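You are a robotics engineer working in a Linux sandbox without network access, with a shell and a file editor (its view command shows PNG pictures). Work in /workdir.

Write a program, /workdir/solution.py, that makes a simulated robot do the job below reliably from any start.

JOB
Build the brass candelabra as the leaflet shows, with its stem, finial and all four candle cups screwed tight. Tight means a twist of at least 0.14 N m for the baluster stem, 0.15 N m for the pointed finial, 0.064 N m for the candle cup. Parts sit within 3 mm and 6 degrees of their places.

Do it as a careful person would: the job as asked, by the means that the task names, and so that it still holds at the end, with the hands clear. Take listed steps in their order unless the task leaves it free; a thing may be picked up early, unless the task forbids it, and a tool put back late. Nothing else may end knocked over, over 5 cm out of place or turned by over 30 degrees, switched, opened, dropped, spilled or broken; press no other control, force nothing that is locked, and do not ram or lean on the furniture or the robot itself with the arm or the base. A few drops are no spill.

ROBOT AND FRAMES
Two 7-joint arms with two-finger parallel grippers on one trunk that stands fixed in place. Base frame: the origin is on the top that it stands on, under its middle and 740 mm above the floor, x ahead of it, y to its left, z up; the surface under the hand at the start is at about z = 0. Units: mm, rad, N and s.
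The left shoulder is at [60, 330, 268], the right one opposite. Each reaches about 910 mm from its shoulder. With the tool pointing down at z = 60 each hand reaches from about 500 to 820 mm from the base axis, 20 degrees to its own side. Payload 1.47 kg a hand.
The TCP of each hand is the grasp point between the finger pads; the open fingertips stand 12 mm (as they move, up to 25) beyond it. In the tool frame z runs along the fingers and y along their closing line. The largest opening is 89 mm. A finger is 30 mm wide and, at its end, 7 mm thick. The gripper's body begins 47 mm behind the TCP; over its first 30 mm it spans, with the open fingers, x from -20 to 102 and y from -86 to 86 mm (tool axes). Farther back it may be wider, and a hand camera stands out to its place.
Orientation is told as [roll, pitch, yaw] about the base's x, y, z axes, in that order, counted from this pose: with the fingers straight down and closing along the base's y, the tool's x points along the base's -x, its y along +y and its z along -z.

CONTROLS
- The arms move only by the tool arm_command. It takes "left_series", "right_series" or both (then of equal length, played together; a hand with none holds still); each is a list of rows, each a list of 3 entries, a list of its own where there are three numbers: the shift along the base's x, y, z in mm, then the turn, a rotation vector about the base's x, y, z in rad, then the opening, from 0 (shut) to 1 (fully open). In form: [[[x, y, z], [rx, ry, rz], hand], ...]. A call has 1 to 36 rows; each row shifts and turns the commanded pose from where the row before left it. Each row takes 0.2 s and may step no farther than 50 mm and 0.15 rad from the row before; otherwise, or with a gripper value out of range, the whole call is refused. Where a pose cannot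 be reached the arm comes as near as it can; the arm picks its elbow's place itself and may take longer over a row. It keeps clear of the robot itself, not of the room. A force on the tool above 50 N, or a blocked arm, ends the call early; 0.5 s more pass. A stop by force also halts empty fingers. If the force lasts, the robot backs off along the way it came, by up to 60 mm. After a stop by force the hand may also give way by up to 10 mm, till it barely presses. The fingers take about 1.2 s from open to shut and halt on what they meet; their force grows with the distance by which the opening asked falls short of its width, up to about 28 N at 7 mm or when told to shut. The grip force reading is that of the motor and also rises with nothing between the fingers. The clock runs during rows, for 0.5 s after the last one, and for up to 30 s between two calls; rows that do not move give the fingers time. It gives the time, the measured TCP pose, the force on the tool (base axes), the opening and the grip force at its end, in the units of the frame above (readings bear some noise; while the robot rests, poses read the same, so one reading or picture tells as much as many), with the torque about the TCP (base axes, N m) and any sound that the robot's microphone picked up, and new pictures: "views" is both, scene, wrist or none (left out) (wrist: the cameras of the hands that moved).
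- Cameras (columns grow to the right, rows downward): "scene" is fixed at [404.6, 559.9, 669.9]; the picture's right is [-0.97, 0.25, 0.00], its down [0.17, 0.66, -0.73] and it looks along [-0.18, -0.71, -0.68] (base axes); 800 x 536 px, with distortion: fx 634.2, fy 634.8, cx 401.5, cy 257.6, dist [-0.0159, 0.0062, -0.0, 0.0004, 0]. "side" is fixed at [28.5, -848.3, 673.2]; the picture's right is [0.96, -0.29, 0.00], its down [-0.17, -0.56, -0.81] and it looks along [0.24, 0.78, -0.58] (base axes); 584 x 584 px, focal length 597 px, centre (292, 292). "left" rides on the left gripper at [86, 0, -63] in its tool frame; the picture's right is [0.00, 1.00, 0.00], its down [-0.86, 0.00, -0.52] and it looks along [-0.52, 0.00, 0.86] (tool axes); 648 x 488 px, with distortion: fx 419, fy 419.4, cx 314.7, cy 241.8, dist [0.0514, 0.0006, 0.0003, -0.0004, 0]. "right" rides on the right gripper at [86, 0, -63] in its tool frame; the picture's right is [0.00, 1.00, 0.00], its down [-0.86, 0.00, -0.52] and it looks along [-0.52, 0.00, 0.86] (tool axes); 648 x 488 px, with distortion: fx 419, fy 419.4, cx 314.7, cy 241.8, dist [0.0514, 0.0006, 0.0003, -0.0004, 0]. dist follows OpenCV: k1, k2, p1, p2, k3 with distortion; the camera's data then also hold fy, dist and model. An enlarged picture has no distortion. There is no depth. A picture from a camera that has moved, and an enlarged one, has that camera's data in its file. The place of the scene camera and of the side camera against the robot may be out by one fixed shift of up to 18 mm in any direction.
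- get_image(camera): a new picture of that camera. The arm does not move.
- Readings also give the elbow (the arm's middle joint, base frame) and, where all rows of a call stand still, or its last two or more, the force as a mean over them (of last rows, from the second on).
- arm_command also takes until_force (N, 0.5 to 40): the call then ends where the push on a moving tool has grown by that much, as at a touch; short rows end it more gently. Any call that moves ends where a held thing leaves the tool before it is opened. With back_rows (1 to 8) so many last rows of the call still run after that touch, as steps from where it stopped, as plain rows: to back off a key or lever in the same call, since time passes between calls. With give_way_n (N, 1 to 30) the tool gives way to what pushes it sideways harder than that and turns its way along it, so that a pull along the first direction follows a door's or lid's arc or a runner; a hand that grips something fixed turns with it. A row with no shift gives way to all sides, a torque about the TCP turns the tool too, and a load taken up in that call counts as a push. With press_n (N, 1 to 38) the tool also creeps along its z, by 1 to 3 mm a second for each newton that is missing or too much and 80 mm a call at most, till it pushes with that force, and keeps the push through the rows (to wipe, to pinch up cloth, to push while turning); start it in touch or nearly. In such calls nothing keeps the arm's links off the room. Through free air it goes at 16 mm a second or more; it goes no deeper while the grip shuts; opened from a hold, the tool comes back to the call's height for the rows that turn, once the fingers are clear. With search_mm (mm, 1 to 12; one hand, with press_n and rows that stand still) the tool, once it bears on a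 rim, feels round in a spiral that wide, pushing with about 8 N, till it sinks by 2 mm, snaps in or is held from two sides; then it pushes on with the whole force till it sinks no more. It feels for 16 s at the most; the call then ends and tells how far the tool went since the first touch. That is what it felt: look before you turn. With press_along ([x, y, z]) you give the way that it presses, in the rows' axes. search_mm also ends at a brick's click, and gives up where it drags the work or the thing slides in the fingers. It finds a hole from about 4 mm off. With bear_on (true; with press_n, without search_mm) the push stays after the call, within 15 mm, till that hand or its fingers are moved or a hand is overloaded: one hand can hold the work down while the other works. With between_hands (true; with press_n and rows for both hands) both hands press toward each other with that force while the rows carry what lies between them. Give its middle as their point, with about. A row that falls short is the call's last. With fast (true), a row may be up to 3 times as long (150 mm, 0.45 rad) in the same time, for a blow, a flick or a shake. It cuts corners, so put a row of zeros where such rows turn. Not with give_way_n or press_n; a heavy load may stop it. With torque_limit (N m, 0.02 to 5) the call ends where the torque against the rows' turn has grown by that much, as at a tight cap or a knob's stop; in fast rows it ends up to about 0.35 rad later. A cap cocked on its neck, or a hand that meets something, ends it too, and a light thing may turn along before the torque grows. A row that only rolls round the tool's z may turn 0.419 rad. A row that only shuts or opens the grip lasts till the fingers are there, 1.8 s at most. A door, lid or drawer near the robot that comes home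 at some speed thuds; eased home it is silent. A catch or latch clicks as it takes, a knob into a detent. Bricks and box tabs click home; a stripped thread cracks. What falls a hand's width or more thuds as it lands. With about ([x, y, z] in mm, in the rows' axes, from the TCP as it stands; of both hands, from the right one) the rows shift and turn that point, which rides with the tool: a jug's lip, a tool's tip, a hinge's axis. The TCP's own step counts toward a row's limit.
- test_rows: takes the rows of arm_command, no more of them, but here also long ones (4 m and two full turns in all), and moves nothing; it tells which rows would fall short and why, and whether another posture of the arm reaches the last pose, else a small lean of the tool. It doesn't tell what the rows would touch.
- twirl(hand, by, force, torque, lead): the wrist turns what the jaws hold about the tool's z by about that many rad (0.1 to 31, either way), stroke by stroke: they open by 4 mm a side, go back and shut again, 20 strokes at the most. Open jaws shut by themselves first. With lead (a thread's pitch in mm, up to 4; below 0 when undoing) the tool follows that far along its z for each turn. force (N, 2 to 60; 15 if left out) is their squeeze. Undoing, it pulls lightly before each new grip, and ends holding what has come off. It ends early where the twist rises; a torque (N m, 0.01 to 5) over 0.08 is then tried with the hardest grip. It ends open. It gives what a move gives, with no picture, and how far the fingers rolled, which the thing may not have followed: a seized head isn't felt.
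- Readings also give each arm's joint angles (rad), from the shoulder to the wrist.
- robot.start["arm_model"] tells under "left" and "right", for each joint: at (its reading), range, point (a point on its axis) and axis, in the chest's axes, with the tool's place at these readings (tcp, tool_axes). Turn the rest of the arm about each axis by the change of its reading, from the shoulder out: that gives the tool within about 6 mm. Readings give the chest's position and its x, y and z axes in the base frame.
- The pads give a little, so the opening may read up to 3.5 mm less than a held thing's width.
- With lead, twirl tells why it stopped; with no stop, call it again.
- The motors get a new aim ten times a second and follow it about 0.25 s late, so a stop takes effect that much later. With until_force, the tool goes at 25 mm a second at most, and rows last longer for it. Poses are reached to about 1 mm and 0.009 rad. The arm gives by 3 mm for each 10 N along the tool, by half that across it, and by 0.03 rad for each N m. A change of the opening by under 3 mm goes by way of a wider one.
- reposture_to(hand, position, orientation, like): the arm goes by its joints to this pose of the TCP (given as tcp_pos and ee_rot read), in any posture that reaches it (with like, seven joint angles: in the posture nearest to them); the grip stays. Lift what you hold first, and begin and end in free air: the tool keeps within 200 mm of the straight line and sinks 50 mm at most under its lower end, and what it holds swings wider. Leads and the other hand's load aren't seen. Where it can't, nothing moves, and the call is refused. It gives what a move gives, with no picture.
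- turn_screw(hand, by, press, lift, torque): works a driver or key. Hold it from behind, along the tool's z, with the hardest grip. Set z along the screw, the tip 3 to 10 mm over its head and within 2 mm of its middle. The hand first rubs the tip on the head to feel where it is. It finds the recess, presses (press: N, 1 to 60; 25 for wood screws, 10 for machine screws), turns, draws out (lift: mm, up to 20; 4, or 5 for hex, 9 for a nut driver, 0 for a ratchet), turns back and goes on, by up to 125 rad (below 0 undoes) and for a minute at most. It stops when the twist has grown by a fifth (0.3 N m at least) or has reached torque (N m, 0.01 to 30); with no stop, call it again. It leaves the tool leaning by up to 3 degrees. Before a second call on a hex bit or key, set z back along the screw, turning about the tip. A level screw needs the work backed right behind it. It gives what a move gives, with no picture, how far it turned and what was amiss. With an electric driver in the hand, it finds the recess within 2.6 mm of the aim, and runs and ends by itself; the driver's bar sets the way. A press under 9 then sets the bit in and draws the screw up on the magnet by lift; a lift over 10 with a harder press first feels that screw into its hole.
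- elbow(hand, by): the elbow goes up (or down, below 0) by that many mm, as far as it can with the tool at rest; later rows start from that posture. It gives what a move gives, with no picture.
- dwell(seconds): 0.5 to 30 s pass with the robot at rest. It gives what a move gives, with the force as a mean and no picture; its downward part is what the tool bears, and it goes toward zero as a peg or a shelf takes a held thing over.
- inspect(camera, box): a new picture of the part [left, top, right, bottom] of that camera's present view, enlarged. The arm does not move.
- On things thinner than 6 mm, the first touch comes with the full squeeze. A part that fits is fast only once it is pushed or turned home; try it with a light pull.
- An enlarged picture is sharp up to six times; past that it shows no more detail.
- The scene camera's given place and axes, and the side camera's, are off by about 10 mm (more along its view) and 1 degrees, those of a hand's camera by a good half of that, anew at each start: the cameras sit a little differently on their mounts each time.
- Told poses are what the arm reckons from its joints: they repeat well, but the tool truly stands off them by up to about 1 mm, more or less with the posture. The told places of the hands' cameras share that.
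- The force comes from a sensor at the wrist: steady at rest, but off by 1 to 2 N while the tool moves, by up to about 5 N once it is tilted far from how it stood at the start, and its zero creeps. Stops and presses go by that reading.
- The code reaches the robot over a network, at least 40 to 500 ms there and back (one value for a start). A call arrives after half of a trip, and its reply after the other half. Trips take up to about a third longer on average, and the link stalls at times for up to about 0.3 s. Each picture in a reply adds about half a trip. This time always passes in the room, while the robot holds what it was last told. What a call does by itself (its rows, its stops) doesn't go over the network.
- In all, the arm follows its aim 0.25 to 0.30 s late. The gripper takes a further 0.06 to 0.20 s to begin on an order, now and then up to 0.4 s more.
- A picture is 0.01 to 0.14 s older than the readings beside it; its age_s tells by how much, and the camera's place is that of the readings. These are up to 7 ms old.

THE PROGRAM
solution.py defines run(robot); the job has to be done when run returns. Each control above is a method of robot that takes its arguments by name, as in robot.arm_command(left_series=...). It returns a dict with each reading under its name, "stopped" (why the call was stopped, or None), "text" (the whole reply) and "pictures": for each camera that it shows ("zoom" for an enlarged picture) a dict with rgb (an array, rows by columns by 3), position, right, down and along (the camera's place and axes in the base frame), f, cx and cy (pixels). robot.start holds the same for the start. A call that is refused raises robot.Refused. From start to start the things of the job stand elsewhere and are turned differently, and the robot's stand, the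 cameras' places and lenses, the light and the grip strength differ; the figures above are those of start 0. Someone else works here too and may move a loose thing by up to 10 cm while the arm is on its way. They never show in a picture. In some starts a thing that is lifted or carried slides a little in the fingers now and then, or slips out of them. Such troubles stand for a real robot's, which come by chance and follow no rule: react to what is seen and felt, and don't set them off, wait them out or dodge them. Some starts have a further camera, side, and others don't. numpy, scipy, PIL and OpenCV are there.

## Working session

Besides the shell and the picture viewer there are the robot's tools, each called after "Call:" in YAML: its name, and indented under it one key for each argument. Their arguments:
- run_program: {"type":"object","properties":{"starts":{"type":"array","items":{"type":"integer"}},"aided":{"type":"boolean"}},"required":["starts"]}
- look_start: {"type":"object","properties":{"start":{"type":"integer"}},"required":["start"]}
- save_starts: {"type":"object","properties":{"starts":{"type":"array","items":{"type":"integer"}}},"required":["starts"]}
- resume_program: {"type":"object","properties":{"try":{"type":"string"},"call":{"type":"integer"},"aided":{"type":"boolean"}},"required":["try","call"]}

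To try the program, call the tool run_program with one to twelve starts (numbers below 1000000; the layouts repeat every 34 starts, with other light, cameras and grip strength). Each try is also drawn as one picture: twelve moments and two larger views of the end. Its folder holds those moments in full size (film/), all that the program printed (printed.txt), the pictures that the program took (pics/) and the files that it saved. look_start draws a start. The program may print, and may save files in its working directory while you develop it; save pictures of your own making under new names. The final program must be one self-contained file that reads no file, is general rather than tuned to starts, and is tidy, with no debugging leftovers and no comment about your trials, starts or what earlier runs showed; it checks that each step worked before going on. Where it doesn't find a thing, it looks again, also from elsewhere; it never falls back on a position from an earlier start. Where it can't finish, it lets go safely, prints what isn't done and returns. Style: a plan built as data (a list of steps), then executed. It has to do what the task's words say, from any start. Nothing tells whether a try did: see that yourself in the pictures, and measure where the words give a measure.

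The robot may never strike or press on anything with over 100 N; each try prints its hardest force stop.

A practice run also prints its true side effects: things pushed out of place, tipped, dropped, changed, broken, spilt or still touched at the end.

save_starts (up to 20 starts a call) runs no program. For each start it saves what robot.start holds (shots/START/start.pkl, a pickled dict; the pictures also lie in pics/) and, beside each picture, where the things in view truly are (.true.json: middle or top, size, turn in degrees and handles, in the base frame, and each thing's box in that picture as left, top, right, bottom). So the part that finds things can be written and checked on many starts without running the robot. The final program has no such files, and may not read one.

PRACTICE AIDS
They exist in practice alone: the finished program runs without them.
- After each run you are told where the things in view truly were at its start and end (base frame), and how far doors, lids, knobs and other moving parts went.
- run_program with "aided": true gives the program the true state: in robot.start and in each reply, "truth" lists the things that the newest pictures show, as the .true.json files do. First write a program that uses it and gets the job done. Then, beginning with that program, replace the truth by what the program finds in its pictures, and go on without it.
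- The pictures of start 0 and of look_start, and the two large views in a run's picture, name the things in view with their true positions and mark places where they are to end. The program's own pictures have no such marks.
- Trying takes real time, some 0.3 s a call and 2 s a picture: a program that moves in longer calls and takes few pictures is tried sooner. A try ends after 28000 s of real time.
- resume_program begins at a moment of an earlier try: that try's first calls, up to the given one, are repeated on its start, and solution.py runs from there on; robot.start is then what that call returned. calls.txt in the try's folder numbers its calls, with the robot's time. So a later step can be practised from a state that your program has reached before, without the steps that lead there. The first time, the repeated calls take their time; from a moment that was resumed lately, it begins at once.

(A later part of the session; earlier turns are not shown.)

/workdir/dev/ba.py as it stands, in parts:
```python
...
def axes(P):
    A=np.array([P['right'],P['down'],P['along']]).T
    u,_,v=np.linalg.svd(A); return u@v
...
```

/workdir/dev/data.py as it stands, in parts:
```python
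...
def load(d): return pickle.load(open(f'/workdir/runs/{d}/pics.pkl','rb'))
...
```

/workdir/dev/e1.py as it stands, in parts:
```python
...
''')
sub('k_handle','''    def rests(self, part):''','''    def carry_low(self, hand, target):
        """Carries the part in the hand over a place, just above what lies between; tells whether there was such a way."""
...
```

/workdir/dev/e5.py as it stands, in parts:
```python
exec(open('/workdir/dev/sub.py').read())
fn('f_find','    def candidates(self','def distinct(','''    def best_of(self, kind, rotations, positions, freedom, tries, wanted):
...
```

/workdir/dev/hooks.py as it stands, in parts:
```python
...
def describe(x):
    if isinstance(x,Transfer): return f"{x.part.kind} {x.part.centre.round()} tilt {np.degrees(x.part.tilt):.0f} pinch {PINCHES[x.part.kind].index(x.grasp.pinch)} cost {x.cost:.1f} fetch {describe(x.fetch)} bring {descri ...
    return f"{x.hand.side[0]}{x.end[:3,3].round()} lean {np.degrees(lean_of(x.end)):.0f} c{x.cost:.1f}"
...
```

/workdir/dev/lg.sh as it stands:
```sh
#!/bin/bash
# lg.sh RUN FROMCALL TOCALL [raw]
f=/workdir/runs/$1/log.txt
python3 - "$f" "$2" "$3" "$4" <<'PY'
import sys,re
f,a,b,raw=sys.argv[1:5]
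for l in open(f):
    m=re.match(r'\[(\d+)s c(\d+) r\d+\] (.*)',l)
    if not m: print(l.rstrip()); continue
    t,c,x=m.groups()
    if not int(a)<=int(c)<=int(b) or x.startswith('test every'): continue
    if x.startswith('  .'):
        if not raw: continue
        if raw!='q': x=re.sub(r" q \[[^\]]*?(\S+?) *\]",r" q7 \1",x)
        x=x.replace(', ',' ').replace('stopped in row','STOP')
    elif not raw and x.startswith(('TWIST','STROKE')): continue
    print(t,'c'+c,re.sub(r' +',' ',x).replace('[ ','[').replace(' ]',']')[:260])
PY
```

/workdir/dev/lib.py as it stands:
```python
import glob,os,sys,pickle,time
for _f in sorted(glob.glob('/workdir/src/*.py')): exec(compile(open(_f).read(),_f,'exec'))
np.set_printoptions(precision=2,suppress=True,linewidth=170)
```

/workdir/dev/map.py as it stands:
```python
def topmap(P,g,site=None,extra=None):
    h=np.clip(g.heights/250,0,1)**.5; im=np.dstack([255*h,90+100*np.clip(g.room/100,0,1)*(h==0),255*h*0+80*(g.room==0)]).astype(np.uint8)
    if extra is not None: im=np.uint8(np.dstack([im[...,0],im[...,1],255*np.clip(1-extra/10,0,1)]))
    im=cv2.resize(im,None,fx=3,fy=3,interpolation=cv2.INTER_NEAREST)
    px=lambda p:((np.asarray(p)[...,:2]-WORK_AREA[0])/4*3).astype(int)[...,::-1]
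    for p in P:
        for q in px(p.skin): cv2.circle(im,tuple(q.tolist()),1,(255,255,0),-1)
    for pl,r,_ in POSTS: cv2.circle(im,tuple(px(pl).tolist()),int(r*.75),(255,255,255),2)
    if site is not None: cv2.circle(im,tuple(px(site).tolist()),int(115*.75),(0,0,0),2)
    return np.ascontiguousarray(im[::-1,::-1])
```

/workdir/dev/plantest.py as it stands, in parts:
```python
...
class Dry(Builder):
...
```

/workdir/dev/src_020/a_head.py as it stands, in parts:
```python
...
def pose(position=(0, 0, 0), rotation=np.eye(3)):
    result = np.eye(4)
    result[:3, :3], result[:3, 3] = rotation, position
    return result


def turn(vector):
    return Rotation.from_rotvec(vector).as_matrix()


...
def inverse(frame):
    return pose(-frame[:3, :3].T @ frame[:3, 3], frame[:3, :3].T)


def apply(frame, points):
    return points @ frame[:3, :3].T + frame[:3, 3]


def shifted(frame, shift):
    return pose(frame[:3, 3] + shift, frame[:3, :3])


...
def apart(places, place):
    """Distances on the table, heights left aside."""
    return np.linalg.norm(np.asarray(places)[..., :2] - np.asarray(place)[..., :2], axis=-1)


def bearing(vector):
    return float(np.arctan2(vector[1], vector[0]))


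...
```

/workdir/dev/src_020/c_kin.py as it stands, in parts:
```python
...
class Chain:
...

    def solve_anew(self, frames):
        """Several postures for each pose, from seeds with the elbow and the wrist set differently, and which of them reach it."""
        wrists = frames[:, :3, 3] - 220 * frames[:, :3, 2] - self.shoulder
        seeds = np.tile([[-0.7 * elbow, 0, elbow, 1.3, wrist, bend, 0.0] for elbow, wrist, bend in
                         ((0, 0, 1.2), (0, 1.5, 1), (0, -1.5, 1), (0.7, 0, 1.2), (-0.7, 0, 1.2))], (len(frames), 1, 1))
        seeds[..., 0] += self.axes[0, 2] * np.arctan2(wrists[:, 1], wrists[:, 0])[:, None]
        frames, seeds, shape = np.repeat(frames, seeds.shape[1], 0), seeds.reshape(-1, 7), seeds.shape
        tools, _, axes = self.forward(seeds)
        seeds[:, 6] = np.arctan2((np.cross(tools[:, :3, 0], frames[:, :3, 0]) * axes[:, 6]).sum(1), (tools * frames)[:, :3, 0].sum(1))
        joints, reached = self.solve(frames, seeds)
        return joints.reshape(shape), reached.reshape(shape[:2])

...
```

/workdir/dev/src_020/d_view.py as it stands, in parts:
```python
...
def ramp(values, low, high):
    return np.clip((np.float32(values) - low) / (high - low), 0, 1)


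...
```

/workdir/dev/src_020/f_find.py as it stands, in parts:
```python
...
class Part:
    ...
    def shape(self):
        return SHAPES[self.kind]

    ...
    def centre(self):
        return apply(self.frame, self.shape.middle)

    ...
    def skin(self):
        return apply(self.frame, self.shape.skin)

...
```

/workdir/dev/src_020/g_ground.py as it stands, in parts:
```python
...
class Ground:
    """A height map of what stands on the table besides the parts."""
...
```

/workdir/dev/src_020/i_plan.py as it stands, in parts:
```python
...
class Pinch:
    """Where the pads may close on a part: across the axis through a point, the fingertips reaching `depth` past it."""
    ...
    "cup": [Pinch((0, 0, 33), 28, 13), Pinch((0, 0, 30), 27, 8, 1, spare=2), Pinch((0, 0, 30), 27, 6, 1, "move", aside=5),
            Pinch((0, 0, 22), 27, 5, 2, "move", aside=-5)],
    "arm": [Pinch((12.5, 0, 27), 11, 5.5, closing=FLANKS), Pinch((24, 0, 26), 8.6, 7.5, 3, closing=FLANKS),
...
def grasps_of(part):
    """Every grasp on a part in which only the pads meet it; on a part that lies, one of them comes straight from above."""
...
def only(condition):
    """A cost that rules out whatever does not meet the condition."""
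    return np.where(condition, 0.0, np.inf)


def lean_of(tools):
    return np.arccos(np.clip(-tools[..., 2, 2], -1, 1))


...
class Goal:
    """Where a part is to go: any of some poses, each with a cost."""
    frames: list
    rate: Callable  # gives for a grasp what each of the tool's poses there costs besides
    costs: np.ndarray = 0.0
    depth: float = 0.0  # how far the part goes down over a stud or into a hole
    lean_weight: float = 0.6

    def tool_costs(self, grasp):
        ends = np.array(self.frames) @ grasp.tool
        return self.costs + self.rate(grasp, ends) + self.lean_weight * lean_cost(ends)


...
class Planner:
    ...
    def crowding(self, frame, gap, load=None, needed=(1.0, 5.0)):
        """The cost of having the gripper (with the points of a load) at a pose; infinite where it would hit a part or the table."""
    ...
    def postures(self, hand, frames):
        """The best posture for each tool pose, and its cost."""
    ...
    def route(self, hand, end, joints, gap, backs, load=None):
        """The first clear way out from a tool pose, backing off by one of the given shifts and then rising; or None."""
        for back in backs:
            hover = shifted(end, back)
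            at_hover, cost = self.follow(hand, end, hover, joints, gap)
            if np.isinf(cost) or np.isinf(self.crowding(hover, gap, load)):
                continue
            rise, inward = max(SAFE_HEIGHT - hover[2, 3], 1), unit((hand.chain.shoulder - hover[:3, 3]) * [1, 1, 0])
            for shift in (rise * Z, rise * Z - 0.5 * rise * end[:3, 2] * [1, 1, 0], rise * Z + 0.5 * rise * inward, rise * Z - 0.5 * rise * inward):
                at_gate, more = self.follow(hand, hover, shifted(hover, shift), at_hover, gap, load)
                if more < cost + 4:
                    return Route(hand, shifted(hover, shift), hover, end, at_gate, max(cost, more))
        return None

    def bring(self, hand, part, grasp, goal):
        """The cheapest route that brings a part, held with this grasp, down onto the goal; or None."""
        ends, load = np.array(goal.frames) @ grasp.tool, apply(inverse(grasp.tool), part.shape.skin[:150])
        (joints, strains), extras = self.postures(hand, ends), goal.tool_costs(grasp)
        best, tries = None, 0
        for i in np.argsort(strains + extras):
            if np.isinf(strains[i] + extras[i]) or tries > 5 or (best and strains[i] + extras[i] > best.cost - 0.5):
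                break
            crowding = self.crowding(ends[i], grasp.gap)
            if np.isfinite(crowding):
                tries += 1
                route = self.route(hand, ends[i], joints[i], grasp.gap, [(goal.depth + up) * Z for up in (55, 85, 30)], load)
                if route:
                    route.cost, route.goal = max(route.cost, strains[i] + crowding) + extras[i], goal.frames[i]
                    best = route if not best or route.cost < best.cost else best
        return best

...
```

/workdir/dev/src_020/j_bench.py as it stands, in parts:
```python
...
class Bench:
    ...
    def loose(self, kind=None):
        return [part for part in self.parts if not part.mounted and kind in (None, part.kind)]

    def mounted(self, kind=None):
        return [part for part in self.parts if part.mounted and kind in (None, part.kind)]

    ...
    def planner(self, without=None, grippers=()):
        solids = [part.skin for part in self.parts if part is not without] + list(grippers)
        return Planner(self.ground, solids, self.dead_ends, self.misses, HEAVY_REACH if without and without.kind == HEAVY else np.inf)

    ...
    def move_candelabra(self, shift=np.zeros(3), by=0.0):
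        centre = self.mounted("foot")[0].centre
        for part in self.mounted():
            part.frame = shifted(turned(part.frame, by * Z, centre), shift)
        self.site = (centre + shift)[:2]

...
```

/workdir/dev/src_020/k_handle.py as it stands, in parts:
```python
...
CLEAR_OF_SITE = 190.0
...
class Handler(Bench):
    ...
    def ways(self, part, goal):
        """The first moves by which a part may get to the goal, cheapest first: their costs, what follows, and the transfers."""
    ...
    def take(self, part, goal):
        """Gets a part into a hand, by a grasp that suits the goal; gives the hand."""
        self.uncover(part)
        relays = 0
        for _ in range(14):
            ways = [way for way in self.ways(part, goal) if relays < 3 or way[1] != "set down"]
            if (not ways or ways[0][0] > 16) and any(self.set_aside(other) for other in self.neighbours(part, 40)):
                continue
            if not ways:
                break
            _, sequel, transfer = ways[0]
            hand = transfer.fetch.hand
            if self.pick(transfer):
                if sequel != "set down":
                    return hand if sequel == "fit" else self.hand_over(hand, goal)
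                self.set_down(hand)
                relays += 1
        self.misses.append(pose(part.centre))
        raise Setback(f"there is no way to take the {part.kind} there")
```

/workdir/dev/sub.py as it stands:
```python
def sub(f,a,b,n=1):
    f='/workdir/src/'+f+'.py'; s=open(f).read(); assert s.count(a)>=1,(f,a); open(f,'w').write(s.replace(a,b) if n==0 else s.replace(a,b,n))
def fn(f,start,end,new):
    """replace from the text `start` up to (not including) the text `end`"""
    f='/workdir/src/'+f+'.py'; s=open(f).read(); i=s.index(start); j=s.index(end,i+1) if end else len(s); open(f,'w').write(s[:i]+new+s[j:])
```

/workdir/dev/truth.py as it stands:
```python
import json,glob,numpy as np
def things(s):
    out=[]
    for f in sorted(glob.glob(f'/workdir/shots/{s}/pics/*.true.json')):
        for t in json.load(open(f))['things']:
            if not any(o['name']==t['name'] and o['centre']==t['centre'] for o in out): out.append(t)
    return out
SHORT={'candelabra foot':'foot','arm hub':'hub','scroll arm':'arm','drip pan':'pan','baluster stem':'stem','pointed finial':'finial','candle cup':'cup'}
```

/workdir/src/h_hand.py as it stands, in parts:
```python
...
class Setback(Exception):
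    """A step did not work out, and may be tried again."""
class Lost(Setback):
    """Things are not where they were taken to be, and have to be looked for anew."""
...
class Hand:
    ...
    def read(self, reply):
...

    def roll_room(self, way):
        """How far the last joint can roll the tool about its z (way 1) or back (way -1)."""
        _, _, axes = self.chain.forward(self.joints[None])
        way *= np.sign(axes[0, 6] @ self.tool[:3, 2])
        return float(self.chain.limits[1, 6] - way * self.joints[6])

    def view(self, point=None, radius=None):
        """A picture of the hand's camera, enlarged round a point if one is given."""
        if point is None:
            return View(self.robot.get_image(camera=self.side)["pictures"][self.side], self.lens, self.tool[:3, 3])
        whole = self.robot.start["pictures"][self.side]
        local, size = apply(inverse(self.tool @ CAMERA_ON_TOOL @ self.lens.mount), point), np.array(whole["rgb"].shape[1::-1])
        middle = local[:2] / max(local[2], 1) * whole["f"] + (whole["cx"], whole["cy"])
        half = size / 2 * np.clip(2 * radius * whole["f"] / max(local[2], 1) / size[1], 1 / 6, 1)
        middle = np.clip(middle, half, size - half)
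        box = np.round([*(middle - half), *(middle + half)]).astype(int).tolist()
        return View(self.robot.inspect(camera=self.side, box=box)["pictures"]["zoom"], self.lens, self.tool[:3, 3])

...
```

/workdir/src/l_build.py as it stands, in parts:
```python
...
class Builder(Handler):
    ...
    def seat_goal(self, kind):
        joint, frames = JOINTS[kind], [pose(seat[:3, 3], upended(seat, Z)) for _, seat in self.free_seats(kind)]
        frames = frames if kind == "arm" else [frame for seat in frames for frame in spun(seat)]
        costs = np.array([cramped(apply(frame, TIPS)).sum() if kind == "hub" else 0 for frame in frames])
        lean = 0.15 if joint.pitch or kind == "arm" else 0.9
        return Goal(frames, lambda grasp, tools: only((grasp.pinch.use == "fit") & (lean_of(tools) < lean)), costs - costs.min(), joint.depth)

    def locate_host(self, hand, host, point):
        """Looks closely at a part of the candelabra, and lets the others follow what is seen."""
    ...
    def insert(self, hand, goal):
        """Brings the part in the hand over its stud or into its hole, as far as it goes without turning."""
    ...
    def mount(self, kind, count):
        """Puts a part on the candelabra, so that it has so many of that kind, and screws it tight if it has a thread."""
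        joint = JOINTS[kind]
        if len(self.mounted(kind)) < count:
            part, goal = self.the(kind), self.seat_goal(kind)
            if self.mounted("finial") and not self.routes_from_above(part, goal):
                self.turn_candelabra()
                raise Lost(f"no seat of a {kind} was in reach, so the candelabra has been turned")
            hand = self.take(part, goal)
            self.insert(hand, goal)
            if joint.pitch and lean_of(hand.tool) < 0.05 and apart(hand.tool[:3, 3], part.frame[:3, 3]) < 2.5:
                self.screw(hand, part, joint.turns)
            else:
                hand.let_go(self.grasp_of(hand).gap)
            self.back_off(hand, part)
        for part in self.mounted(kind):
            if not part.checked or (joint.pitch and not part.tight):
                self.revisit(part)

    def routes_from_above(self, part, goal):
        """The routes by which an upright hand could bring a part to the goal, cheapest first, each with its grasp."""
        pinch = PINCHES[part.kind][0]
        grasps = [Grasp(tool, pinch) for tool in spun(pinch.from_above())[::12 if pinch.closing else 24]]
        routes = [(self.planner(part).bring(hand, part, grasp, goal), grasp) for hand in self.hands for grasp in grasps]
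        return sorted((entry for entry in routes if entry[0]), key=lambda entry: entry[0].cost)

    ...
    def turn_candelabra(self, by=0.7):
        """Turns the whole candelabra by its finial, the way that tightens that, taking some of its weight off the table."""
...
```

```bash
cd /workdir && cat dev/st.py dev/dry2.py; ls runs/021_start257/*.pkl; grep -a "STOCK" runs/021_start257/log.txt | tail -4 | cut -c1-200; python3 - <<'E'
import re,glob
# first action after sink: regrip before any turn?
for f in sorted(glob.glob('/workdir/runs/02[01]*/log.txt')):
    L=open(f).read().split('\n'); out=[]; kind=None
    for i,l in enumerate(L):
        if 'STEP' in l: kind=re.findall(r"'(\w+)'",l)[-1]
        if 'SINK' in l and kind in('cup','stem','finial') and not any('SINK' in m for m in L[i+1:i+3]) and any('STROKE' in m or 'SETBACK' in m for m in L[i+1:i+8]):
            left=l.split('SINK')[1].split()[0]
            first=next(m for m in L[i+1:i+8] if 'STROKE' in m or 'SETBACK' in m)
            k=L.index(first,i)-i
            out.append(f"{kind[0]}{left}{'R' if k>3 else ''}:{first.split('STROKE')[1].split()[0] if 'STROKE' in first else 'X'}")
    print(f.split('/')[-2][4:],*out)
E
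```

```text
exec(open('/workdir/dev/data.py').read())
exec(open('/workdir/dev/map.py').read().split("if __name__")[0])
def stock(run,n=0,views=False):
    d=pickle.load(open(f'/workdir/runs/{run}/stock{n}.pkl','rb'))
    P=[Part(k,f,s,m) for k,f,s,m in d['parts']]; g=Ground.__new__(Ground); g.__dict__.update(d['ground'])
    if not views: return P,g
    L={}
    for s in d['lens']: L[s]=Lens(); L[s].__dict__.update(d['lens'][s])
    vs=[]
    for v in d['views']:
        w=View.__new__(View); w.__dict__.update(v); w.rgb=cv2.imdecode(v['rgb'],1); w.lens=L[v['lens']]; vs.append(w)
    return P,g,vs
import sys
__name__='x'
exec(open('/workdir/dev/plantest.py').read())
def scene(d):
    if d.startswith('009'):
        P=pickle.load(open(f'/workdir/runs/{d}/parts.pkl','rb')); g=pickle.load(open(f'/workdir/runs/{d}/ground.pkl','rb'))
        g.elbow_room=g.STEP*ndimage.distance_transform_edt(~(np.pad(np.zeros_like(g.heights[:-1,1:-1]>0),((0,1),(1,1)),constant_values=True)|ndimage.binary_opening(g.heights>130,iterations=2)))
        return P,g
    s=pickle.load(open(f'/workdir/runs/{d}/stock0.pkl','rb'))
    g=Ground.__new__(Ground); g.__dict__.update(s['ground']); return [Part(k,f,u,m) for k,f,u,m in s['parts']],g
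ALL=RUNS+['011_start6']+[f'012_start{s}' for s in (106,110,112,119,123)]
if sys.argv[1] in '01':
  for d in (sys.argv[2:] or ALL[int(sys.argv[1])::2]):
    print(d); t0=time.time(); dry(*scene(d)); print('  ',round(time.time()-t0),'s',flush=True)
runs/021_start257/stock0.pkl
runs/021_start257/stock1.pkl
runs/021_start257/stock2.pkl
runs/021_start257/stock3.pkl
runs/021_start257/stock4.pkl
[1742s c1094 r2735] STOCK 16 [('cup', [494, -317, 14], 77, 0.34)]
[1994s c1237 r3084] STOCK 16 [('cup', [226, 81, 14], 77, 0.24)]
[2132s c1312 r3316] STOCK 16 [('cup', [226, 81, 14], 78, 0.24)]
[2271s c1387 r3517] STOCK 16 [('cup', [226, 81, 14], 78, 0.24)]
start206 s2.5R:0.76 f6.6R:0.86 c0.9:0.61 c1.6:0.63 c4.3:0.85 c3.9:0.84
start209 s6.0:0.59 f6.9:0.59 c4.6:0.29 c4.3:0.4 c4.3R:0.81 c4.4R:0.85
start214 s5.2:0.27 f6.2:0.77 c4.2:0.45 c3.7R:0.86 c4.7R:0.79 c10.5R:0.78 c4.8:0.78
start217 s5.1:0.6 f6.1:0.42 c3.8:0.27 c3.9:0.42 c1.0:0.59 c3.8:0.69
start219 s5.2R:0.8 f6.7R:0.79 c3.6R:0.85 c4.0R:0.86 c4.0R:0.85 c4.6R:0.79
start220 s5.2:0.25 f7.2R:0.84 c4.8R:0.76 c4.9R:0.84 c4.7R:0.85 c4.0R:0.86
start222 s3.6:0.26 f6.6:0.75 c4.6:0.37 c4.3R:0.86 c4.8:0.56 c3.1:0.25
start226 s4.3:0.79 f6.6:0.3 c3.9:0.29 c3.5:0.83 c3.9:0.3 c3.8:0.77
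start228 s5.1:0.32 f12.9R:0.78 f6.9:0.78 c4.9:0.31 c4.5:0.83 c4.7:0.39 c3.9:0.39
start230 s13.7R:0.75 s5.1:0.75 f6.6:0.34 c4.0R:0.85 c4.8:0.25 c4.1:0.28 c3.9:0.28
start231 s4.8:0.77 f11.5R:0.77 f6.3:0.77 c4.7:0.17 c5.0:0.27 c3.7:0.6 c3.2:0.76
start236 s5.5R:0.85 f6.3:0.38 c9.6R:0.49 c4.0:0.49 c3.8:0.37 c9.9R:0.33 c3.9:0.33 c10.1R:0.85 c4.6:0.85
start238 s5.2:0.48 f6.4:0.68 c4.7:0.55 c3.7:0.82 c4.2:0.54 c4.2:0.65
start241 s5.6:0.55 f6.7:0.57 c4.8:0.75 c1.4:0.75 c4.9:0.59 c4.3:0.69
start244 s5.3R:0.85 f6.8:0.58 c4.9:0.22 c4.5:0.43 c4.7:0.22 c4.6:0.62
start249 s5.4:0.58 f6.7R:0.85 c4.2:0.35 c4.9R:0.78 c10.4R:0.36 c4.6:0.36 c3.9R:0.86
start250 s5.3R:0.82 f6.7:0.77 c3.9:0.79 c4.4:0.45 c4.2:0.29 c4.6R:0.75
start252 s3.9:0.18 f6.8:0.15 c4.9:0.17 c4.7:0.21 c1.9R:0.85 c0.3:0.58
start257 s13.9:X s5.3:0.25 f6.4R:0.85 c4.3:0.6 c3.6R:0.86 c9.8R:0.58 c3.6:0.58 c4.7R:X
start258 s5.0R:0.82 f12.1R:0.77 f6.6:0.77 c3.8:0.59 c3.7R:0.86 c4.5:0.76 c3.8:0.41
start263 s3.0:0.77 f7.1R:0.78 c4.1:0.27 c4.6:0.77 c1.4:0.83 c4.5R:0.71
start267 s4.9:0.58 f6.7R:0.86 c4.3:0.41 c4.0:0.82 c3.8:0.67 c3.8R:0.83
start268 s5.1:0.23 f12.2R:0.23 f6.3:0.23 c4.8:0.46 c3.8:0.66 c3.7:0.54 c9.9R:0.46 c4.3:0.46
start269 s5.3:0.76 f6.6:0.43 c10.1R:0.68 c4.1:0.68 c4.8:0.61 c4.8:0.77 c4.1:0.68
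```

View /workdir/runs/021_start257/film.png

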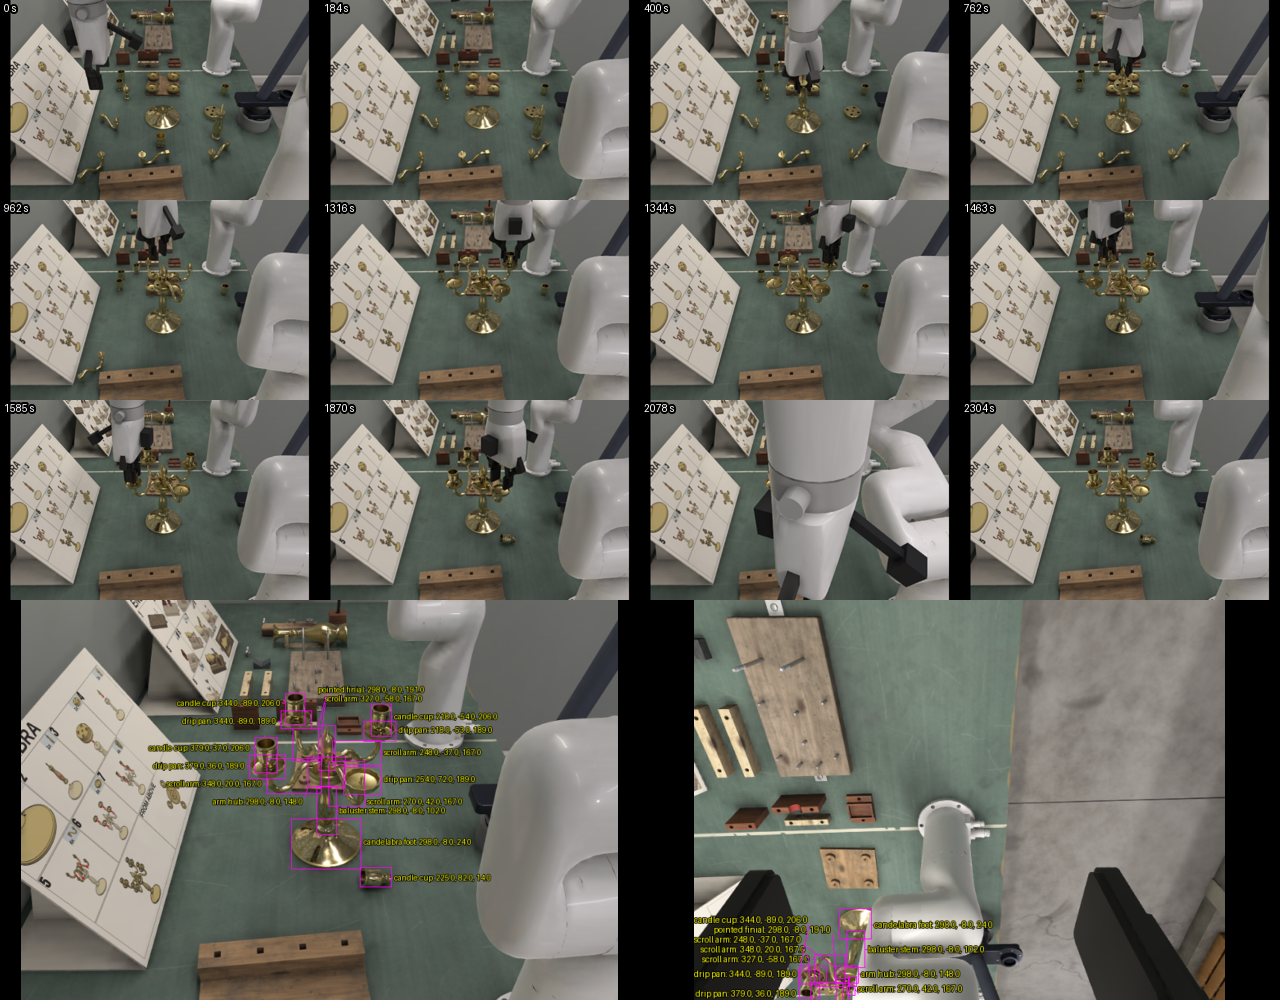

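```bash
cd /workdir && cat dev/plantest.py | head -60; cat src/g_ground.py; sed -n '/^class Part/,/^def /p' src/f_find.py src/e_fit.py
```

```text
exec(open('/workdir/dev/data.py').read())
exec(open('/workdir/dev/hooks.py').read())
trace=lambda *a:None
note=lambda *a:print('  ',*a,flush=True)
THR=float(os.environ.get("THR",3.5))
class R: start=pickle.load(open('/workdir/shots/0/start.pkl','rb'))
class Dry(Builder):
    def pick(s,t):
        note('PICK',describe(t)) if t.cost>THR or (THR<4 and (t.bring.end[2,3]<100 or t.bring.end[2,3]>290)) else 0
        h=t.fetch.hand; g=s.other(h); g.held=None; g.presents=False
        h.held,h.hold,h.pinch=t.part,inverse(t.grasp.tool),t.grasp.pinch; h.gap=np.array(h.pinch.width); h.tool=t.fetch.end; h.joints=h.chain.posture(h.tool); return True
    def enter(s,r): return True
    def check_grasp(s,h): pass
    def lower_and_release(s,h,f): h.held.frame=f; h.held=None
    def mount(s,kind,count):
        part,goal=s.the(kind),s.seat_goal(kind); h=s.take(part,goal); part.frame=s.carry(h,goal).goal; part.mounted=True; h.held=None
def _go(s,*f,**k):
    s.tool=f[-1]
    if s.held: s.held.frame=s.tool@s.hold
Hand.go=_go; Hand.can_move=lambda *a:True
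_note=note; note=lambda *a: _note(*a) if a[0]!='BRING' else 0
def dry(P,g):
    b=Dry(R); b.parts=P; b.ground=g; b.stale=False
    for step in PLAN[1:-1]:
        try: getattr(b,step[0])(*step[1:])
        except Setback as e: print('   SETBACK',step,e); break
if __name__=='__main__':
  for d in RUNS[int(sys.argv[1])::2]:
    P=pickle.load(open(f'/workdir/runs/{d}/parts.pkl','rb')); g=pickle.load(open(f'/workdir/runs/{d}/ground.pkl','rb')); print(d); t0=time.time()
    g.elbow_room=g.STEP*ndimage.distance_transform_edt(~(np.pad(np.zeros_like(g.heights[:-1,1:-1]>0),((0,1),(1,1)),constant_values=True)|ndimage.binary_opening(g.heights>130,iterations=2)))
    dry(P,g); print('  ',round(time.time()-t0),'s',flush=True)


# ---------------------------------------------------------------- everything else on the table

POSTS = {(60, 330): 68, (60, -330): 68, (0, 0): 52}  # the robot's own, and how far from their axes it keeps its grippers
LEAFLET_SLOPE = 1.8  # the leaflets stand at the back, leaning away from the robot


def plane_sweep(views, levels, step):
    """For each level and cell: how many views see it, the share that see bare table through it, and how their colours differ."""
    images = []
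    for view in views:
        table, light = view.table(), np.log(cv2.GaussianBlur(np.float32(view.rgb[..., 1]), (0, 0), 1.2) + 6)
        light -= np.median(light[table > 0.5]) if table.mean() > 0.02 else np.median(light)
        colour = np.dstack([cv2.GaussianBlur(view.hues(), (0, 0), 1) * np.float32([3, 2]),
                            3.1 * light - 2.5 * cv2.GaussianBlur(light, (0, 0), 4)])
        image = np.dstack([colour, (colour ** 2).sum(2), table, np.ones_like(table)]) * view.lens.beside_fingers[..., None]
        images.append(cv2.resize(image, None, fx=0.5, fy=0.5, interpolation=cv2.INTER_AREA))
    result = []
    for height in levels:
        total = sum(laid_flat(view, image, height, step) for view, image in zip(views, images))
        count = np.maximum(total[..., 5], 1)
        spread = (total[..., 3] - (total[..., :3] ** 2).sum(2) / count + 0.15) / np.maximum(count - 1, 0.3)
        result.append((count, total[..., 4] / count, cv2.blur(np.sqrt(np.maximum(spread, 0)), (3, 3))))
    return np.moveaxis(result, 1, 0)


class Ground:
    """A height map of what stands on the table besides the parts."""

    STEP = 4.0

    def __init__(self, views, parts):
        levels = np.r_[0:60:4, 60:270:8]
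        count, bare, spread = plane_sweep(views, levels, self.STEP)
        solid = np.cumprod((bare[1:] < 0.15) & (count[1:] > 1.5), axis=0).sum(0)
        hull = ndimage.median_filter(levels[np.cumprod(bare[1:] < 0.15, axis=0).sum(0)], 3)
        spread += 0.0002 * levels[:, None, None] + (np.arange(len(levels))[:, None, None] > solid)
        heights = ndimage.median_filter(levels[np.where(spread.min(0) < 0.45, spread.argmin(0), solid)], 3)
        tall = ndimage.binary_dilation(cv2.blur(np.float32(heights > 80), (15, 15)) > 0.3, iterations=6)
        self.places = grid(*map(np.arange, heights.shape)) * self.STEP + WORK_AREA[0]
        leaflets = ndimage.binary_dilation(tall, iterations=12) & (self.places[..., 0] > 400) & ndimage.binary_opening(hull > 4, iterations=6)
        leaflets = ndimage.binary_dilation(np.cumsum(ndimage.binary_dilation(leaflets, np.ones((1, 7))), axis=0) > 0)
        slopes = np.minimum(LEAFLET_SLOPE * self.STEP * (np.cumsum(leaflets, axis=0) + 0.5), levels[-1])
        heights = np.where(leaflets, slopes, np.where(tall, hull, heights))

        covered = cKDTree(np.concatenate([part.skin[:, :2] for part in parts] + [[(-1e3, 0)]])).query(self.places)[0] < 7
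        heights = heights[tuple(ndimage.distance_transform_edt(covered, return_distances=False, return_indices=True))]
        self.heights = np.where(covered, ndimage.minimum_filter(heights, 3), heights)
        unsure = (count[0] < 2.5) | (self.places[..., 0] < 10)
        for place in POSTS:
            unsure |= apart(self.places, place) < 82
        self.heights[unsure] = 0
        border = np.pad(np.zeros_like(unsure[:-1, 1:-1]), ((0, 1), (1, 1)), constant_values=True)
        self.room = self.STEP * ndimage.distance_transform_edt(~(border | unsure | ndimage.binary_opening(self.heights > 2)))
        self.elbow_room = self.STEP * ndimage.distance_transform_edt(~(border | ndimage.binary_opening(self.heights > 130, iterations=2)))
        lowest = ndimage.minimum_filter(self.heights, 3)
        self.points = np.concatenate([np.insert(self.places[(self.heights >= z) & (lowest <= z)], 2, z, 1)[::1 if z < 50 else 3]
                                      for z in levels[2:]])

    def at(self, values, places):
        index = np.moveaxis((np.asarray(places)[..., :2] - WORK_AREA[0]) / self.STEP, -1, 0)
        return ndimage.map_coordinates(values, index, order=0, mode="nearest")
class Part:
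    kind: str
    frame: np.ndarray
    support: float = 0.0
    mounted: bool = False
    tight: bool = False
    checked: bool = False  # seen in its seat since it was last let go

    @property
    def shape(self):
        return SHAPES[self.kind]

    @property
    def centre(self):
        return apply(self.frame, self.shape.middle)

    @property
    def skin(self):
        return apply(self.frame, self.shape.skin)

    @property
    def tilt(self):
        return angle(self.frame[:3, 2], Z)

    def overlaps(self, other):
        if length(self.centre - other.centre) > (self.shape.span + other.shape.span) / 2:
            return False
        return any((first.shape.distance(apply(inverse(first.frame), second.skin)) < 1.5).mean() > 0.22
                   for first, second in ((self, other), (other, self)))


def views_of(part, views):
```

```bash
cd /workdir && cat > dev/under.py <<'E'
import sys
args=sys.argv[1:]; sys.argv=sys.argv[:1]
__name__='x'
exec(open('/workdir/dev/plantest.py').read())
def setup(run,n):
    s=pickle.load(open(f'/workdir/runs/{run}/stock{n}.pkl','rb'))
    g=Ground.__new__(Ground); g.__dict__.update(s['ground']); b=Dry(R); b.parts=[Part(k,f,u,m) for k,f,u,m in s['parts']]; b.ground=g; b.stale=False
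    b.site=b.mounted('foot')[0].centre[:2]; return b
if args and args[0]=='a':
    b=setup('021_start257',2); cup=b.loose('cup')[0]; print(cup.frame.round(2))
    H=b.ground.heights; P=b.ground.places; m=apart(P,b.site)<200; print('soft heights near site',np.percentile(H[m],[50,90,99,100]))
    for by in (0,-0.35,-0.35,-0.35,-0.35):
        b.move_candelabra(by=by); t0=time.time(); w=b.ways(cup,b.seat_goal('cup'))
        print(by,[(round(c,1),s,describe(t)) for c,s,t in w],round(time.time()-t0,1),flush=True)
E
python3 dev/under.py a
```

```text
[[  0.07   0.24   0.97 205.62]
 [ -0.98  -0.15   0.11  78.66]
 [  0.17  -0.96   0.22   9.47]
 [  0.     0.     0.     1.  ]]
soft heights near site [ 0.  0. 40. 56.]
0 [] 0.7
-0.35 [(np.float64(16.0), 'set down', 'cup [226.  81.  14.] tilt 77 pinch 2 cost 13.0 fetch r[234.  87.  35.] lean 21 c1.1 bring r[ 429. -204.   37.] lean 21 c9.5')] 0.7
-0.35 [(np.float64(15.1), 'set down', 'cup [226.  81.  14.] tilt 77 pinch 1 cost 12.1 fetch r[234.  86.  32.] lean 15 c1.5 bring r[ 429. -205.   34.] lean 15 c9.2')] 0.7
-0.35 [(np.float64(12.6), 'set down', 'cup [226.  81.  14.] tilt 77 pinch 2 cost 9.6 fetch r[234.  87.  35.] lean 21 c2.9 bring r[ 436. -211.   34.] lean 62 c3.5')] 0.6
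-0.35 [] 0.7
```

```bash
cd /workdir && grep -a -c STOCK runs/02[01]*/log.txt | tr '\n' ' ' | sed 's/runs\///g; s/\/log.txt//g'; cat >> dev/under.py <<'E'
if args and args[0]=='b':
    rng=np.random.default_rng(1)
    for spec in args[1:]:
        run,n=spec.split(':')
        for kind in ('cup','pan','arm'):
            b=setup(run,int(n)); base=[p for p in b.mounted()]
            if kind!='cup': base=[p for p in base if p.kind!='cup']
            if kind=='arm': base=[p for p in base if p.kind!='pan']
            k=[p for p in base if p.kind==kind]
            if len(k)==4: base=[p for p in base if p is not k[-1]]
            line=f'{run} {b.site.round()} {kind}: '
            for r in (75,100,125,150):
                line+=f' r{r} '
                for a in np.arange(6)*np.pi/3+rng.uniform(0,1):
                    rot={'cup':turn(X*1.35),'pan':np.eye(3),'arm':turn(X*1.43)}[kind]; 
                    for _ in range(30):
                        f=pose((0,0,0),turn(Z*rng.uniform(0,6.3))@rot); p=Part(kind,f,0.3); p.frame=shifted(f,np.r_[b.site+r*np.array([np.cos(a),np.sin(a)])-p.centre[:2],-p.skin[:,2].min()])
                        if apart(p.skin,b.site).min()>57: break
                    b.parts=[copy.copy(q) for q in base]+[p]; res='X'
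                    for i in range(4):
                        if b.ways(p,b.seat_goal(kind)): res=str(i); break
                        b.move_candelabra(by=-0.37)
                    line+=res
            print(line,flush=True)
E
(timeout 560 python3 dev/under.py b 021_start257:2 020_start217:2 > /tmp/u1.txt 2>&1 &  timeout 560 python3 dev/under.py b 020_start214:1 020_start219:3 > /tmp/u2.txt 2>&1; wait); cat /tmp/u1.txt /tmp/u2.txt
```

```text
020_start206:4 020_start209:4 020_start214:2 020_start217:3 020_start219:4 020_start220:2 020_start222:1 020_start226:2 020_start228:1 020_start230:1 020_start231:2 020_start236:3 021_start238:2 021_start241:5 021_start244:1 021_start249:2 021_start250:2 021_start252:3 021_start257:5 021_start258:1 021_start263:3 021_start267:2 021_start268:2 021_start269:2 021_start257 [299.  -9.] cup:  r75 00XXX0 r100 000010 r125 001000 r150 000000
021_start257 [299.  -9.] pan:  r75 100100 r100 000000 r125 000000 r150 000000
021_start257 [299.  -9.] arm:  r75 100100 r100 000000 r125 000000 r150 000000
020_start217 [333.  80.] cup:  r75 XXXXXX r100 021000 r125 000000 r150 000000
020_start217 [333.  80.] pan:  r75 100200 r100 000000 r125 000000 r150 000000
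020_start217 [333.  80.] arm:  r75 001200 r100 000000 r125 000000 r150 000000
020_start214 [429. 413.] cup:  r75 X2XXXX r100 10001X r125 00000X r150 X00000
020_start214 [429. 413.] pan:  r75 10010X r100 000001 r125 000000 r150 100000
020_start214 [429. 413.] arm:  r75 20000X r100 00000X r125 100000 r150 100001
020_start219 [305. 104.] cup:  r75 XXXXXX r100 01X001 r125 000000 r150 000000
020_start219 [305. 104.] pan:  r75 001001 r100 000000 r125 000000 r150 000000
020_start219 [305. 104.] arm:  r75 00X000 r100 000000 r125 001000 r150 000000
```

```bash
cd /workdir && python3 - <<'E'
exec(open('dev/sub.py').read())
sub('i_plan','''            Pinch((0, 0, 22), 27, 5, 2, "move", aside=-5)],''','''            Pinch((0, 0, 22), 27, 5, 2, "move", aside=-5), Pinch((0, 0, 20.7), 41.5, 4, 7, "move", 2, axis=(1, 0, 0), closing=(0, 0, 1))],''')
E
sed -i "s/for kind in ('cup','pan','arm'):/for kind in os.environ.get('K','cup pan arm').split():/" dev/under.py; head -12 dev/data.py | cut -c1-160
(K=cup timeout 560 python3 dev/under.py b 021_start257:2 020_start217:2 > /tmp/u1.txt 2>&1 &  K=cup timeout 560 python3 dev/under.py b 020_start214:1 020_start219:3 > /tmp/u2.txt 2>&1; wait); cat /tmp/u1.txt /tmp/u2.txt
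```

```text
exec(open('/workdir/dev/lib.py').read())
sys.path.insert(0,'/workdir/dev')
from truth import SHORT
def load(d): return pickle.load(open(f'/workdir/runs/{d}/pics.pkl','rb'))
def mont(ims,out,cols=4,w=400):
    h=int(w*ims[0].shape[0]/ims[0].shape[1]); ims=[cv2.resize(i if i.ndim==3 else np.dstack([i]*3),(w,h),interpolation=cv2.INTER_AREA) for i in ims]
    while len(ims)%cols: ims.append(ims[0]*0)
    cv2.imwrite('/workdir/view/'+out,np.vstack([np.hstack(ims[i:i+cols]) for i in range(0,len(ims),cols)])[:,:,::-1])
def views(D):
    lens={h:Lens() for h in('left','right')}; V=[]
    for p in D['pics']:
        if p['cam'] not in lens: continue
021_start257 [299.  -9.] cup:  r75 00XXX0 r100 000010 r125 001000 r150 000000
020_start217 [333.  80.] cup:  r75 1X3X1X r100 000200 r125 000000 r150 000000
020_start214 [429. 413.] cup:  r75 X2XXXX r100 10001X r125 00000X r150 X00000
020_start219 [305. 104.] cup:  r75 1XXX1X r100 000310 r125 001000 r150 000000
```

```bash
cd /workdir && cat >> dev/under.py <<'E'
if args and args[0]=='c':
    rng=np.random.default_rng(1); b=setup('020_start219',3); base=b.mounted(); kind='cup'
    for a in np.arange(6)*np.pi/3+0.3:
        for _ in range(30):
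            yaw=rng.uniform(0,6.3)
            f=pose((0,0,0),turn(Z*yaw)@turn(X*1.35)); p=Part(kind,f,0.3); p.frame=shifted(f,np.r_[b.site+77*np.array([np.cos(a),np.sin(a)])-p.centre[:2],-p.skin[:,2].min()])
            if apart(p.skin,b.site).min()>57: break
        b.parts=[copy.copy(q) for q in base]+[p]
        out=f'a {np.degrees(a):.0f} axis-rel {np.degrees((bearing(p.frame[:3,2])-a+np.pi)%(2*np.pi)-np.pi):.0f}: '
        for i in range(4):
            pl=b.planner(p); G=grasps_of(p); ok=[g for g in G if np.isfinite(pl.crowding(p.frame@g.tool,g.gap))]
            reach=rt=0
            for g in ok:
                for h in b.hands:
                    j,c=pl.postures(h,[p.frame@g.tool])
                    if np.isfinite(c[0]):
                        reach+=1; end=p.frame@g.tool
                        rt+=bool(pl.route(h,end,j[0],g.gap,[-k*end[:3,2] for k in (130,190,80)],apply(inverse(g.tool),p.shape.skin[:150])))
            out+=f' [{len(G)} free {len(ok)} reach {reach} route {rt} ways {len(b.ways(p,b.seat_goal(kind)))}]'
            b.move_candelabra(by=-0.37)
        print(out,flush=True)
E
python3 dev/under.py c
```

```text
a 17 axis-rel 78:  [54 free 0 reach 0 route 0 ways 0] [54 free 0 reach 0 route 0 ways 0] [54 free 0 reach 0 route 0 ways 0] [54 free 1 reach 1 route 0 ways 0]
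a 77 axis-rel -55:  [54 free 0 reach 0 route 0 ways 0] [54 free 3 reach 4 route 2 ways 1] [54 free 3 reach 5 route 3 ways 1] [54 free 2 reach 3 route 2 ways 1]
a 137 axis-rel -74:  [54 free 1 reach 2 route 1 ways 1] [54 free 0 reach 0 route 0 ways 0] [54 free 0 reach 0 route 0 ways 0] [54 free 1 reach 2 route 0 ways 0]
a 197 axis-rel -89:  [54 free 0 reach 0 route 0 ways 0] [54 free 0 reach 0 route 0 ways 0] [54 free 0 reach 0 route 0 ways 0] [54 free 0 reach 0 route 0 ways 0]
a 257 axis-rel -75:  [54 free 0 reach 0 route 0 ways 0] [54 free 0 reach 0 route 0 ways 0] [54 free 1 reach 1 route 0 ways 0] [54 free 1 reach 1 route 0 ways 0]
a 317 axis-rel 72:  [54 free 1 reach 2 route 1 ways 1] [54 free 0 reach 0 route 0 ways 0] [54 free 0 reach 0 route 0 ways 0] [54 free 0 reach 0 route 0 ways 0]
```

```bash
cd /workdir && python3 - <<'E'
exec(open('dev/sub.py').read())
sub('i_plan','''Pinch((0, 0, 22), 27, 5, 2, "move", aside=-5), Pinch((0, 0, 20.7), 41.5, 4, 7, "move", 2, axis=(1, 0, 0), closing=(0, 0, 1))],''',
'''Pinch((0, 0, 22), 27, 5, 2, "move", aside=-5), Pinch((0, 0, 27), 27, 4, 5, "move", aside=9),
            Pinch((0, 0, 20.7), 41.5, 4, 7, "move", 2, axis=(1, 0, 0), closing=(0, 0, 1), aside=8)],''')
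E
python3 dev/under.py c; (K=cup timeout 560 python3 dev/under.py b 021_start257:2 020_start217:2 > /tmp/u1.txt 2>&1 &  K=cup timeout 560 python3 dev/under.py b 020_start214:1 020_start219:3 > /tmp/u2.txt 2>&1; wait); cat /tmp/u1.txt /tmp/u2.txt
```

```text
a 17 axis-rel 78:  [112 free 3 reach 4 route 3 ways 1] [112 free 3 reach 4 route 2 ways 1] [112 free 3 reach 4 route 3 ways 1] [112 free 6 reach 6 route 3 ways 1]
a 77 axis-rel -55:  [112 free 2 reach 2 route 2 ways 1] [112 free 10 reach 12 route 6 ways 1] [112 free 8 reach 12 route 8 ways 1] [112 free 5 reach 7 route 4 ways 1]
a 137 axis-rel -74:  [112 free 4 reach 5 route 2 ways 1] [112 free 2 reach 2 route 0 ways 0] [112 free 2 reach 2 route 0 ways 0] [112 free 6 reach 7 route 1 ways 1]
a 197 axis-rel -89:  [112 free 1 reach 2 route 1 ways 1] [112 free 2 reach 3 route 1 ways 1] [112 free 3 reach 6 route 4 ways 1] [112 free 2 reach 4 route 1 ways 1]
a 257 axis-rel -75:  [112 free 2 reach 4 route 1 ways 1] [112 free 2 reach 4 route 0 ways 0] [112 free 4 reach 5 route 2 ways 1] [112 free 3 reach 5 route 3 ways 1]
a 317 axis-rel 72:  [112 free 4 reach 7 route 2 ways 1] [112 free 3 reach 4 route 2 ways 1] [112 free 2 reach 3 route 1 ways 1] [112 free 3 reach 5 route 2 ways 1]
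021_start257 [299.  -9.] cup:  r75 002110 r100 000000 r125 000000 r150 000000
020_start217 [333.  80.] cup:  r75 010000 r100 000000 r125 000000 r150 000000
020_start214 [429. 413.] cup:  r75 X100XX r100 10001X r125 000001 r150 000000
020_start219 [305. 104.] cup:  r75 120000 r100 000010 r125 000000 r150 000000
```

```bash
cd /workdir && python3 - <<'E'
exec(open('dev/sub.py').read())
sub('c_kin','''    def solve_anew(self, frames):''','''    def roll_room(self, joints, way):
        """How far the last joint can roll the tool about its z (way 1) or back (way -1)."""
        return self.limits[1, 6] - way * np.sign(self.axes[6] @ self.tool[:3, 2]) * joints[..., 6]

    def solve_anew(self, frames):''')
fn('h_hand','    def roll_room(self, way):','    def view(self','''    def roll_room(self, way):
        return float(self.chain.roll_room(self.joints, way))

''')
sub('i_plan','''    lean_weight: float = 0.6
''','''    lean_weight: float = 0.6
    screwed: bool = False  # then the wrist needs room to start the thread before it lets go
''')
sub('i_plan','''        best, tries = None, 0
        for i in np.argsort(strains + extras):''','''        extras = extras + 2 * goal.screwed * ramp(3.5 - hand.chain.roll_room(joints, 1), 0, 2.3)
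        best, tries = None, 0
        for i in np.argsort(strains + extras):''')
sub('l_build','''        return Goal(frames, lambda grasp, tools: only((grasp.pinch.use == "fit") & (lean_of(tools) < lean)), costs - costs.min(), joint.depth)
''','''        return Goal(frames, lambda grasp, tools: only((grasp.pinch.use == "fit") & (lean_of(tools) < lean)),
                    costs - costs.min(), joint.depth, screwed=joint.pitch > 0)
''')
sub('l_build','''            if self.mounted("finial") and not self.routes_from_above(part, goal):
                self.turn_candelabra()
                raise Lost(f"no seat of a {kind} was in reach, so the candelabra has been turned")
            hand = self.take(part, goal)
            self.insert(hand, goal)
''','''            hand = self.fetch(part, goal)
            self.insert(hand, goal)
''')
sub('l_build','''    def routes_from_above(self, part, goal):''','''    def fetch(self, part, goal):
        """Gets a part into a hand; the candelabra is turned if it has no seat in reach, or if its arms hang over the part."""
        if not self.mounted("finial") or self.routes_from_above(part, goal):
            if hand := self.take(part, goal):
                return hand
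            if not self.mounted("arm") or apart(part.centre, self.site) > CLEAR_OF_SITE:
                raise Setback(f"there is no way to take the {part.kind} there")
        self.turn_candelabra()
        raise Lost(f"the candelabra had to be turned for the {part.kind}")

    def routes_from_above(self, part, goal):''')
sub('k_handle','''        raise Setback(f"there is no way to take the {part.kind} there")
''','''        return None
''')
sub('k_handle','''by a grasp that suits the goal; gives the hand."""''','''by a grasp that suits the goal; gives the hand, or None."""''')
E
grep -n "def ramp" -A3 src/*.py; grep -n "self.take(\|s.take(" src/* dev/plantest.py; n=$(grep -a "does not go on" runs/021_start257/log.txt | head -1 | sed 's/.* c\([0-9]*\) r.*/\1/'); dev/lg.sh 021_start257 $((n-110)) $((n+50)) | grep -v "TRUE" | awk '!/SINK/ || ++k%5==1' | cut -c1-170
```

```text
src/d_view.py:7:def ramp(values, low, high):
src/d_view.py-8-    return np.clip((np.float32(values) - low) / (high - low), 0, 1)
src/d_view.py-9-
src/d_view.py-10-
src/l_build.py:266:            if hand := self.take(part, goal):
dev/plantest.py:16:        part,goal=s.the(kind),s.seat_goal(kind); h=s.take(part,goal); part.frame=s.carry(h,goal).goal; part.mounted=True; h.held=None
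233 c139 FIT 5 stem at [134.97 62.74 0.03] moved [-0.33 0.08 0.] [-0.04 0.02 -2.] support 0.36
244 c144 BRING r[296. -8. 137.] lean 0 c0.0
253 c149 HOLD 6 stem at [296.71 -8.93 102.67] moved [-0.1 0.03 0.34] [-0.39 -0.69 -0.01] support 0.24
262 c154 FIT 7 foot at [296.66 -9.2 0.44] moved [0.3 -1.28 0.24] [-0.08 -0.05 1.14] support 0.55
268 c158 SINK 13.6 [-0.1 0.4 1.2] [-0.13 -0.04]
282 c167 SINK 13.8 [0. 0.3 1.4] [0.55 0.86]
298 c178 SINK 13.9 [-0.2 -0.1 1.3] [-0.09 -0.02]
302 c181 HOLD 8 stem at [298.72 -10.75 103.74] moved [-0.15 0.27 -0.22] [-0.44 -1.17 -0.03] support 0.22
311 c186 FIT 9 foot at [296.52 -9.1 0.39] moved [-0.16 0.12 -0.05] [-0.05 -0.04 0.51] support 0.56
325 c195 SINK 13.8 [-0.3 -0.5 2.] [-0.28 0.48]
342 c206 SINK 13.8 [-0.5 0. 1.1] [-0.32 0.14]
356 c215 SINK 14.1 [0.2 -0.2 1.5] [-0.21 0.02]
372 c226 SINK 13.8 [0. 0. 1.3] [0.64 0.64]
386 c235 SINK 13.9 [-0.3 -0.2 1.7] [0.07 -0.9]
402 c246 SINK 13.9 [0.2 -0.2 1.] [0.21 0.05]
406 c249 HOLD 10 stem at [295.91 -8.59 103.91] moved [-0.11 -0.11 -0.4] [0.11 0.77 -0.03] support 0.23
406 c249 SETBACK mount ('stem', 1) the stem does not go on 
406 c249 BRING r[480. -320. 103.] lean 0 c1.9
418 c254 HOLD 11 stem at [480.26 -320.21 54.68] moved [-0.05 0.05 0.72] [0.13 0.21 0.] support 0.22
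431 c259 PICK stem [480. -321. 68.] tilt 0 pinch 0 cost 0.0 fetch r[480. -321. 103.] lean 0 c0.0 bring r[297. -9. 137.] lean 0 c0.0
441 c267 FIT 12 stem at [477.52 -314.76 0.01] moved [-2.77 5.76 -0.03] [-0.13 0.01 -2.54] support 0.36
452 c272 BRING r[297. -9. 137.] lean 0 c0.0
459 c277 HOLD 13 stem at [296.77 -9.16 102.21] moved [-0.13 0.43 1.4] [-0.27 -0.08 -0.03] support 0.25
469 c282 FIT 14 foot at [296.72 -9.07 0.32] moved [0.2 0.06 -0.06] [-0.06 0. 0.47] support 0.54
484 c291 SINK 5.3 [-1.7 -0.6 0.] [-0.41 0.34]
```

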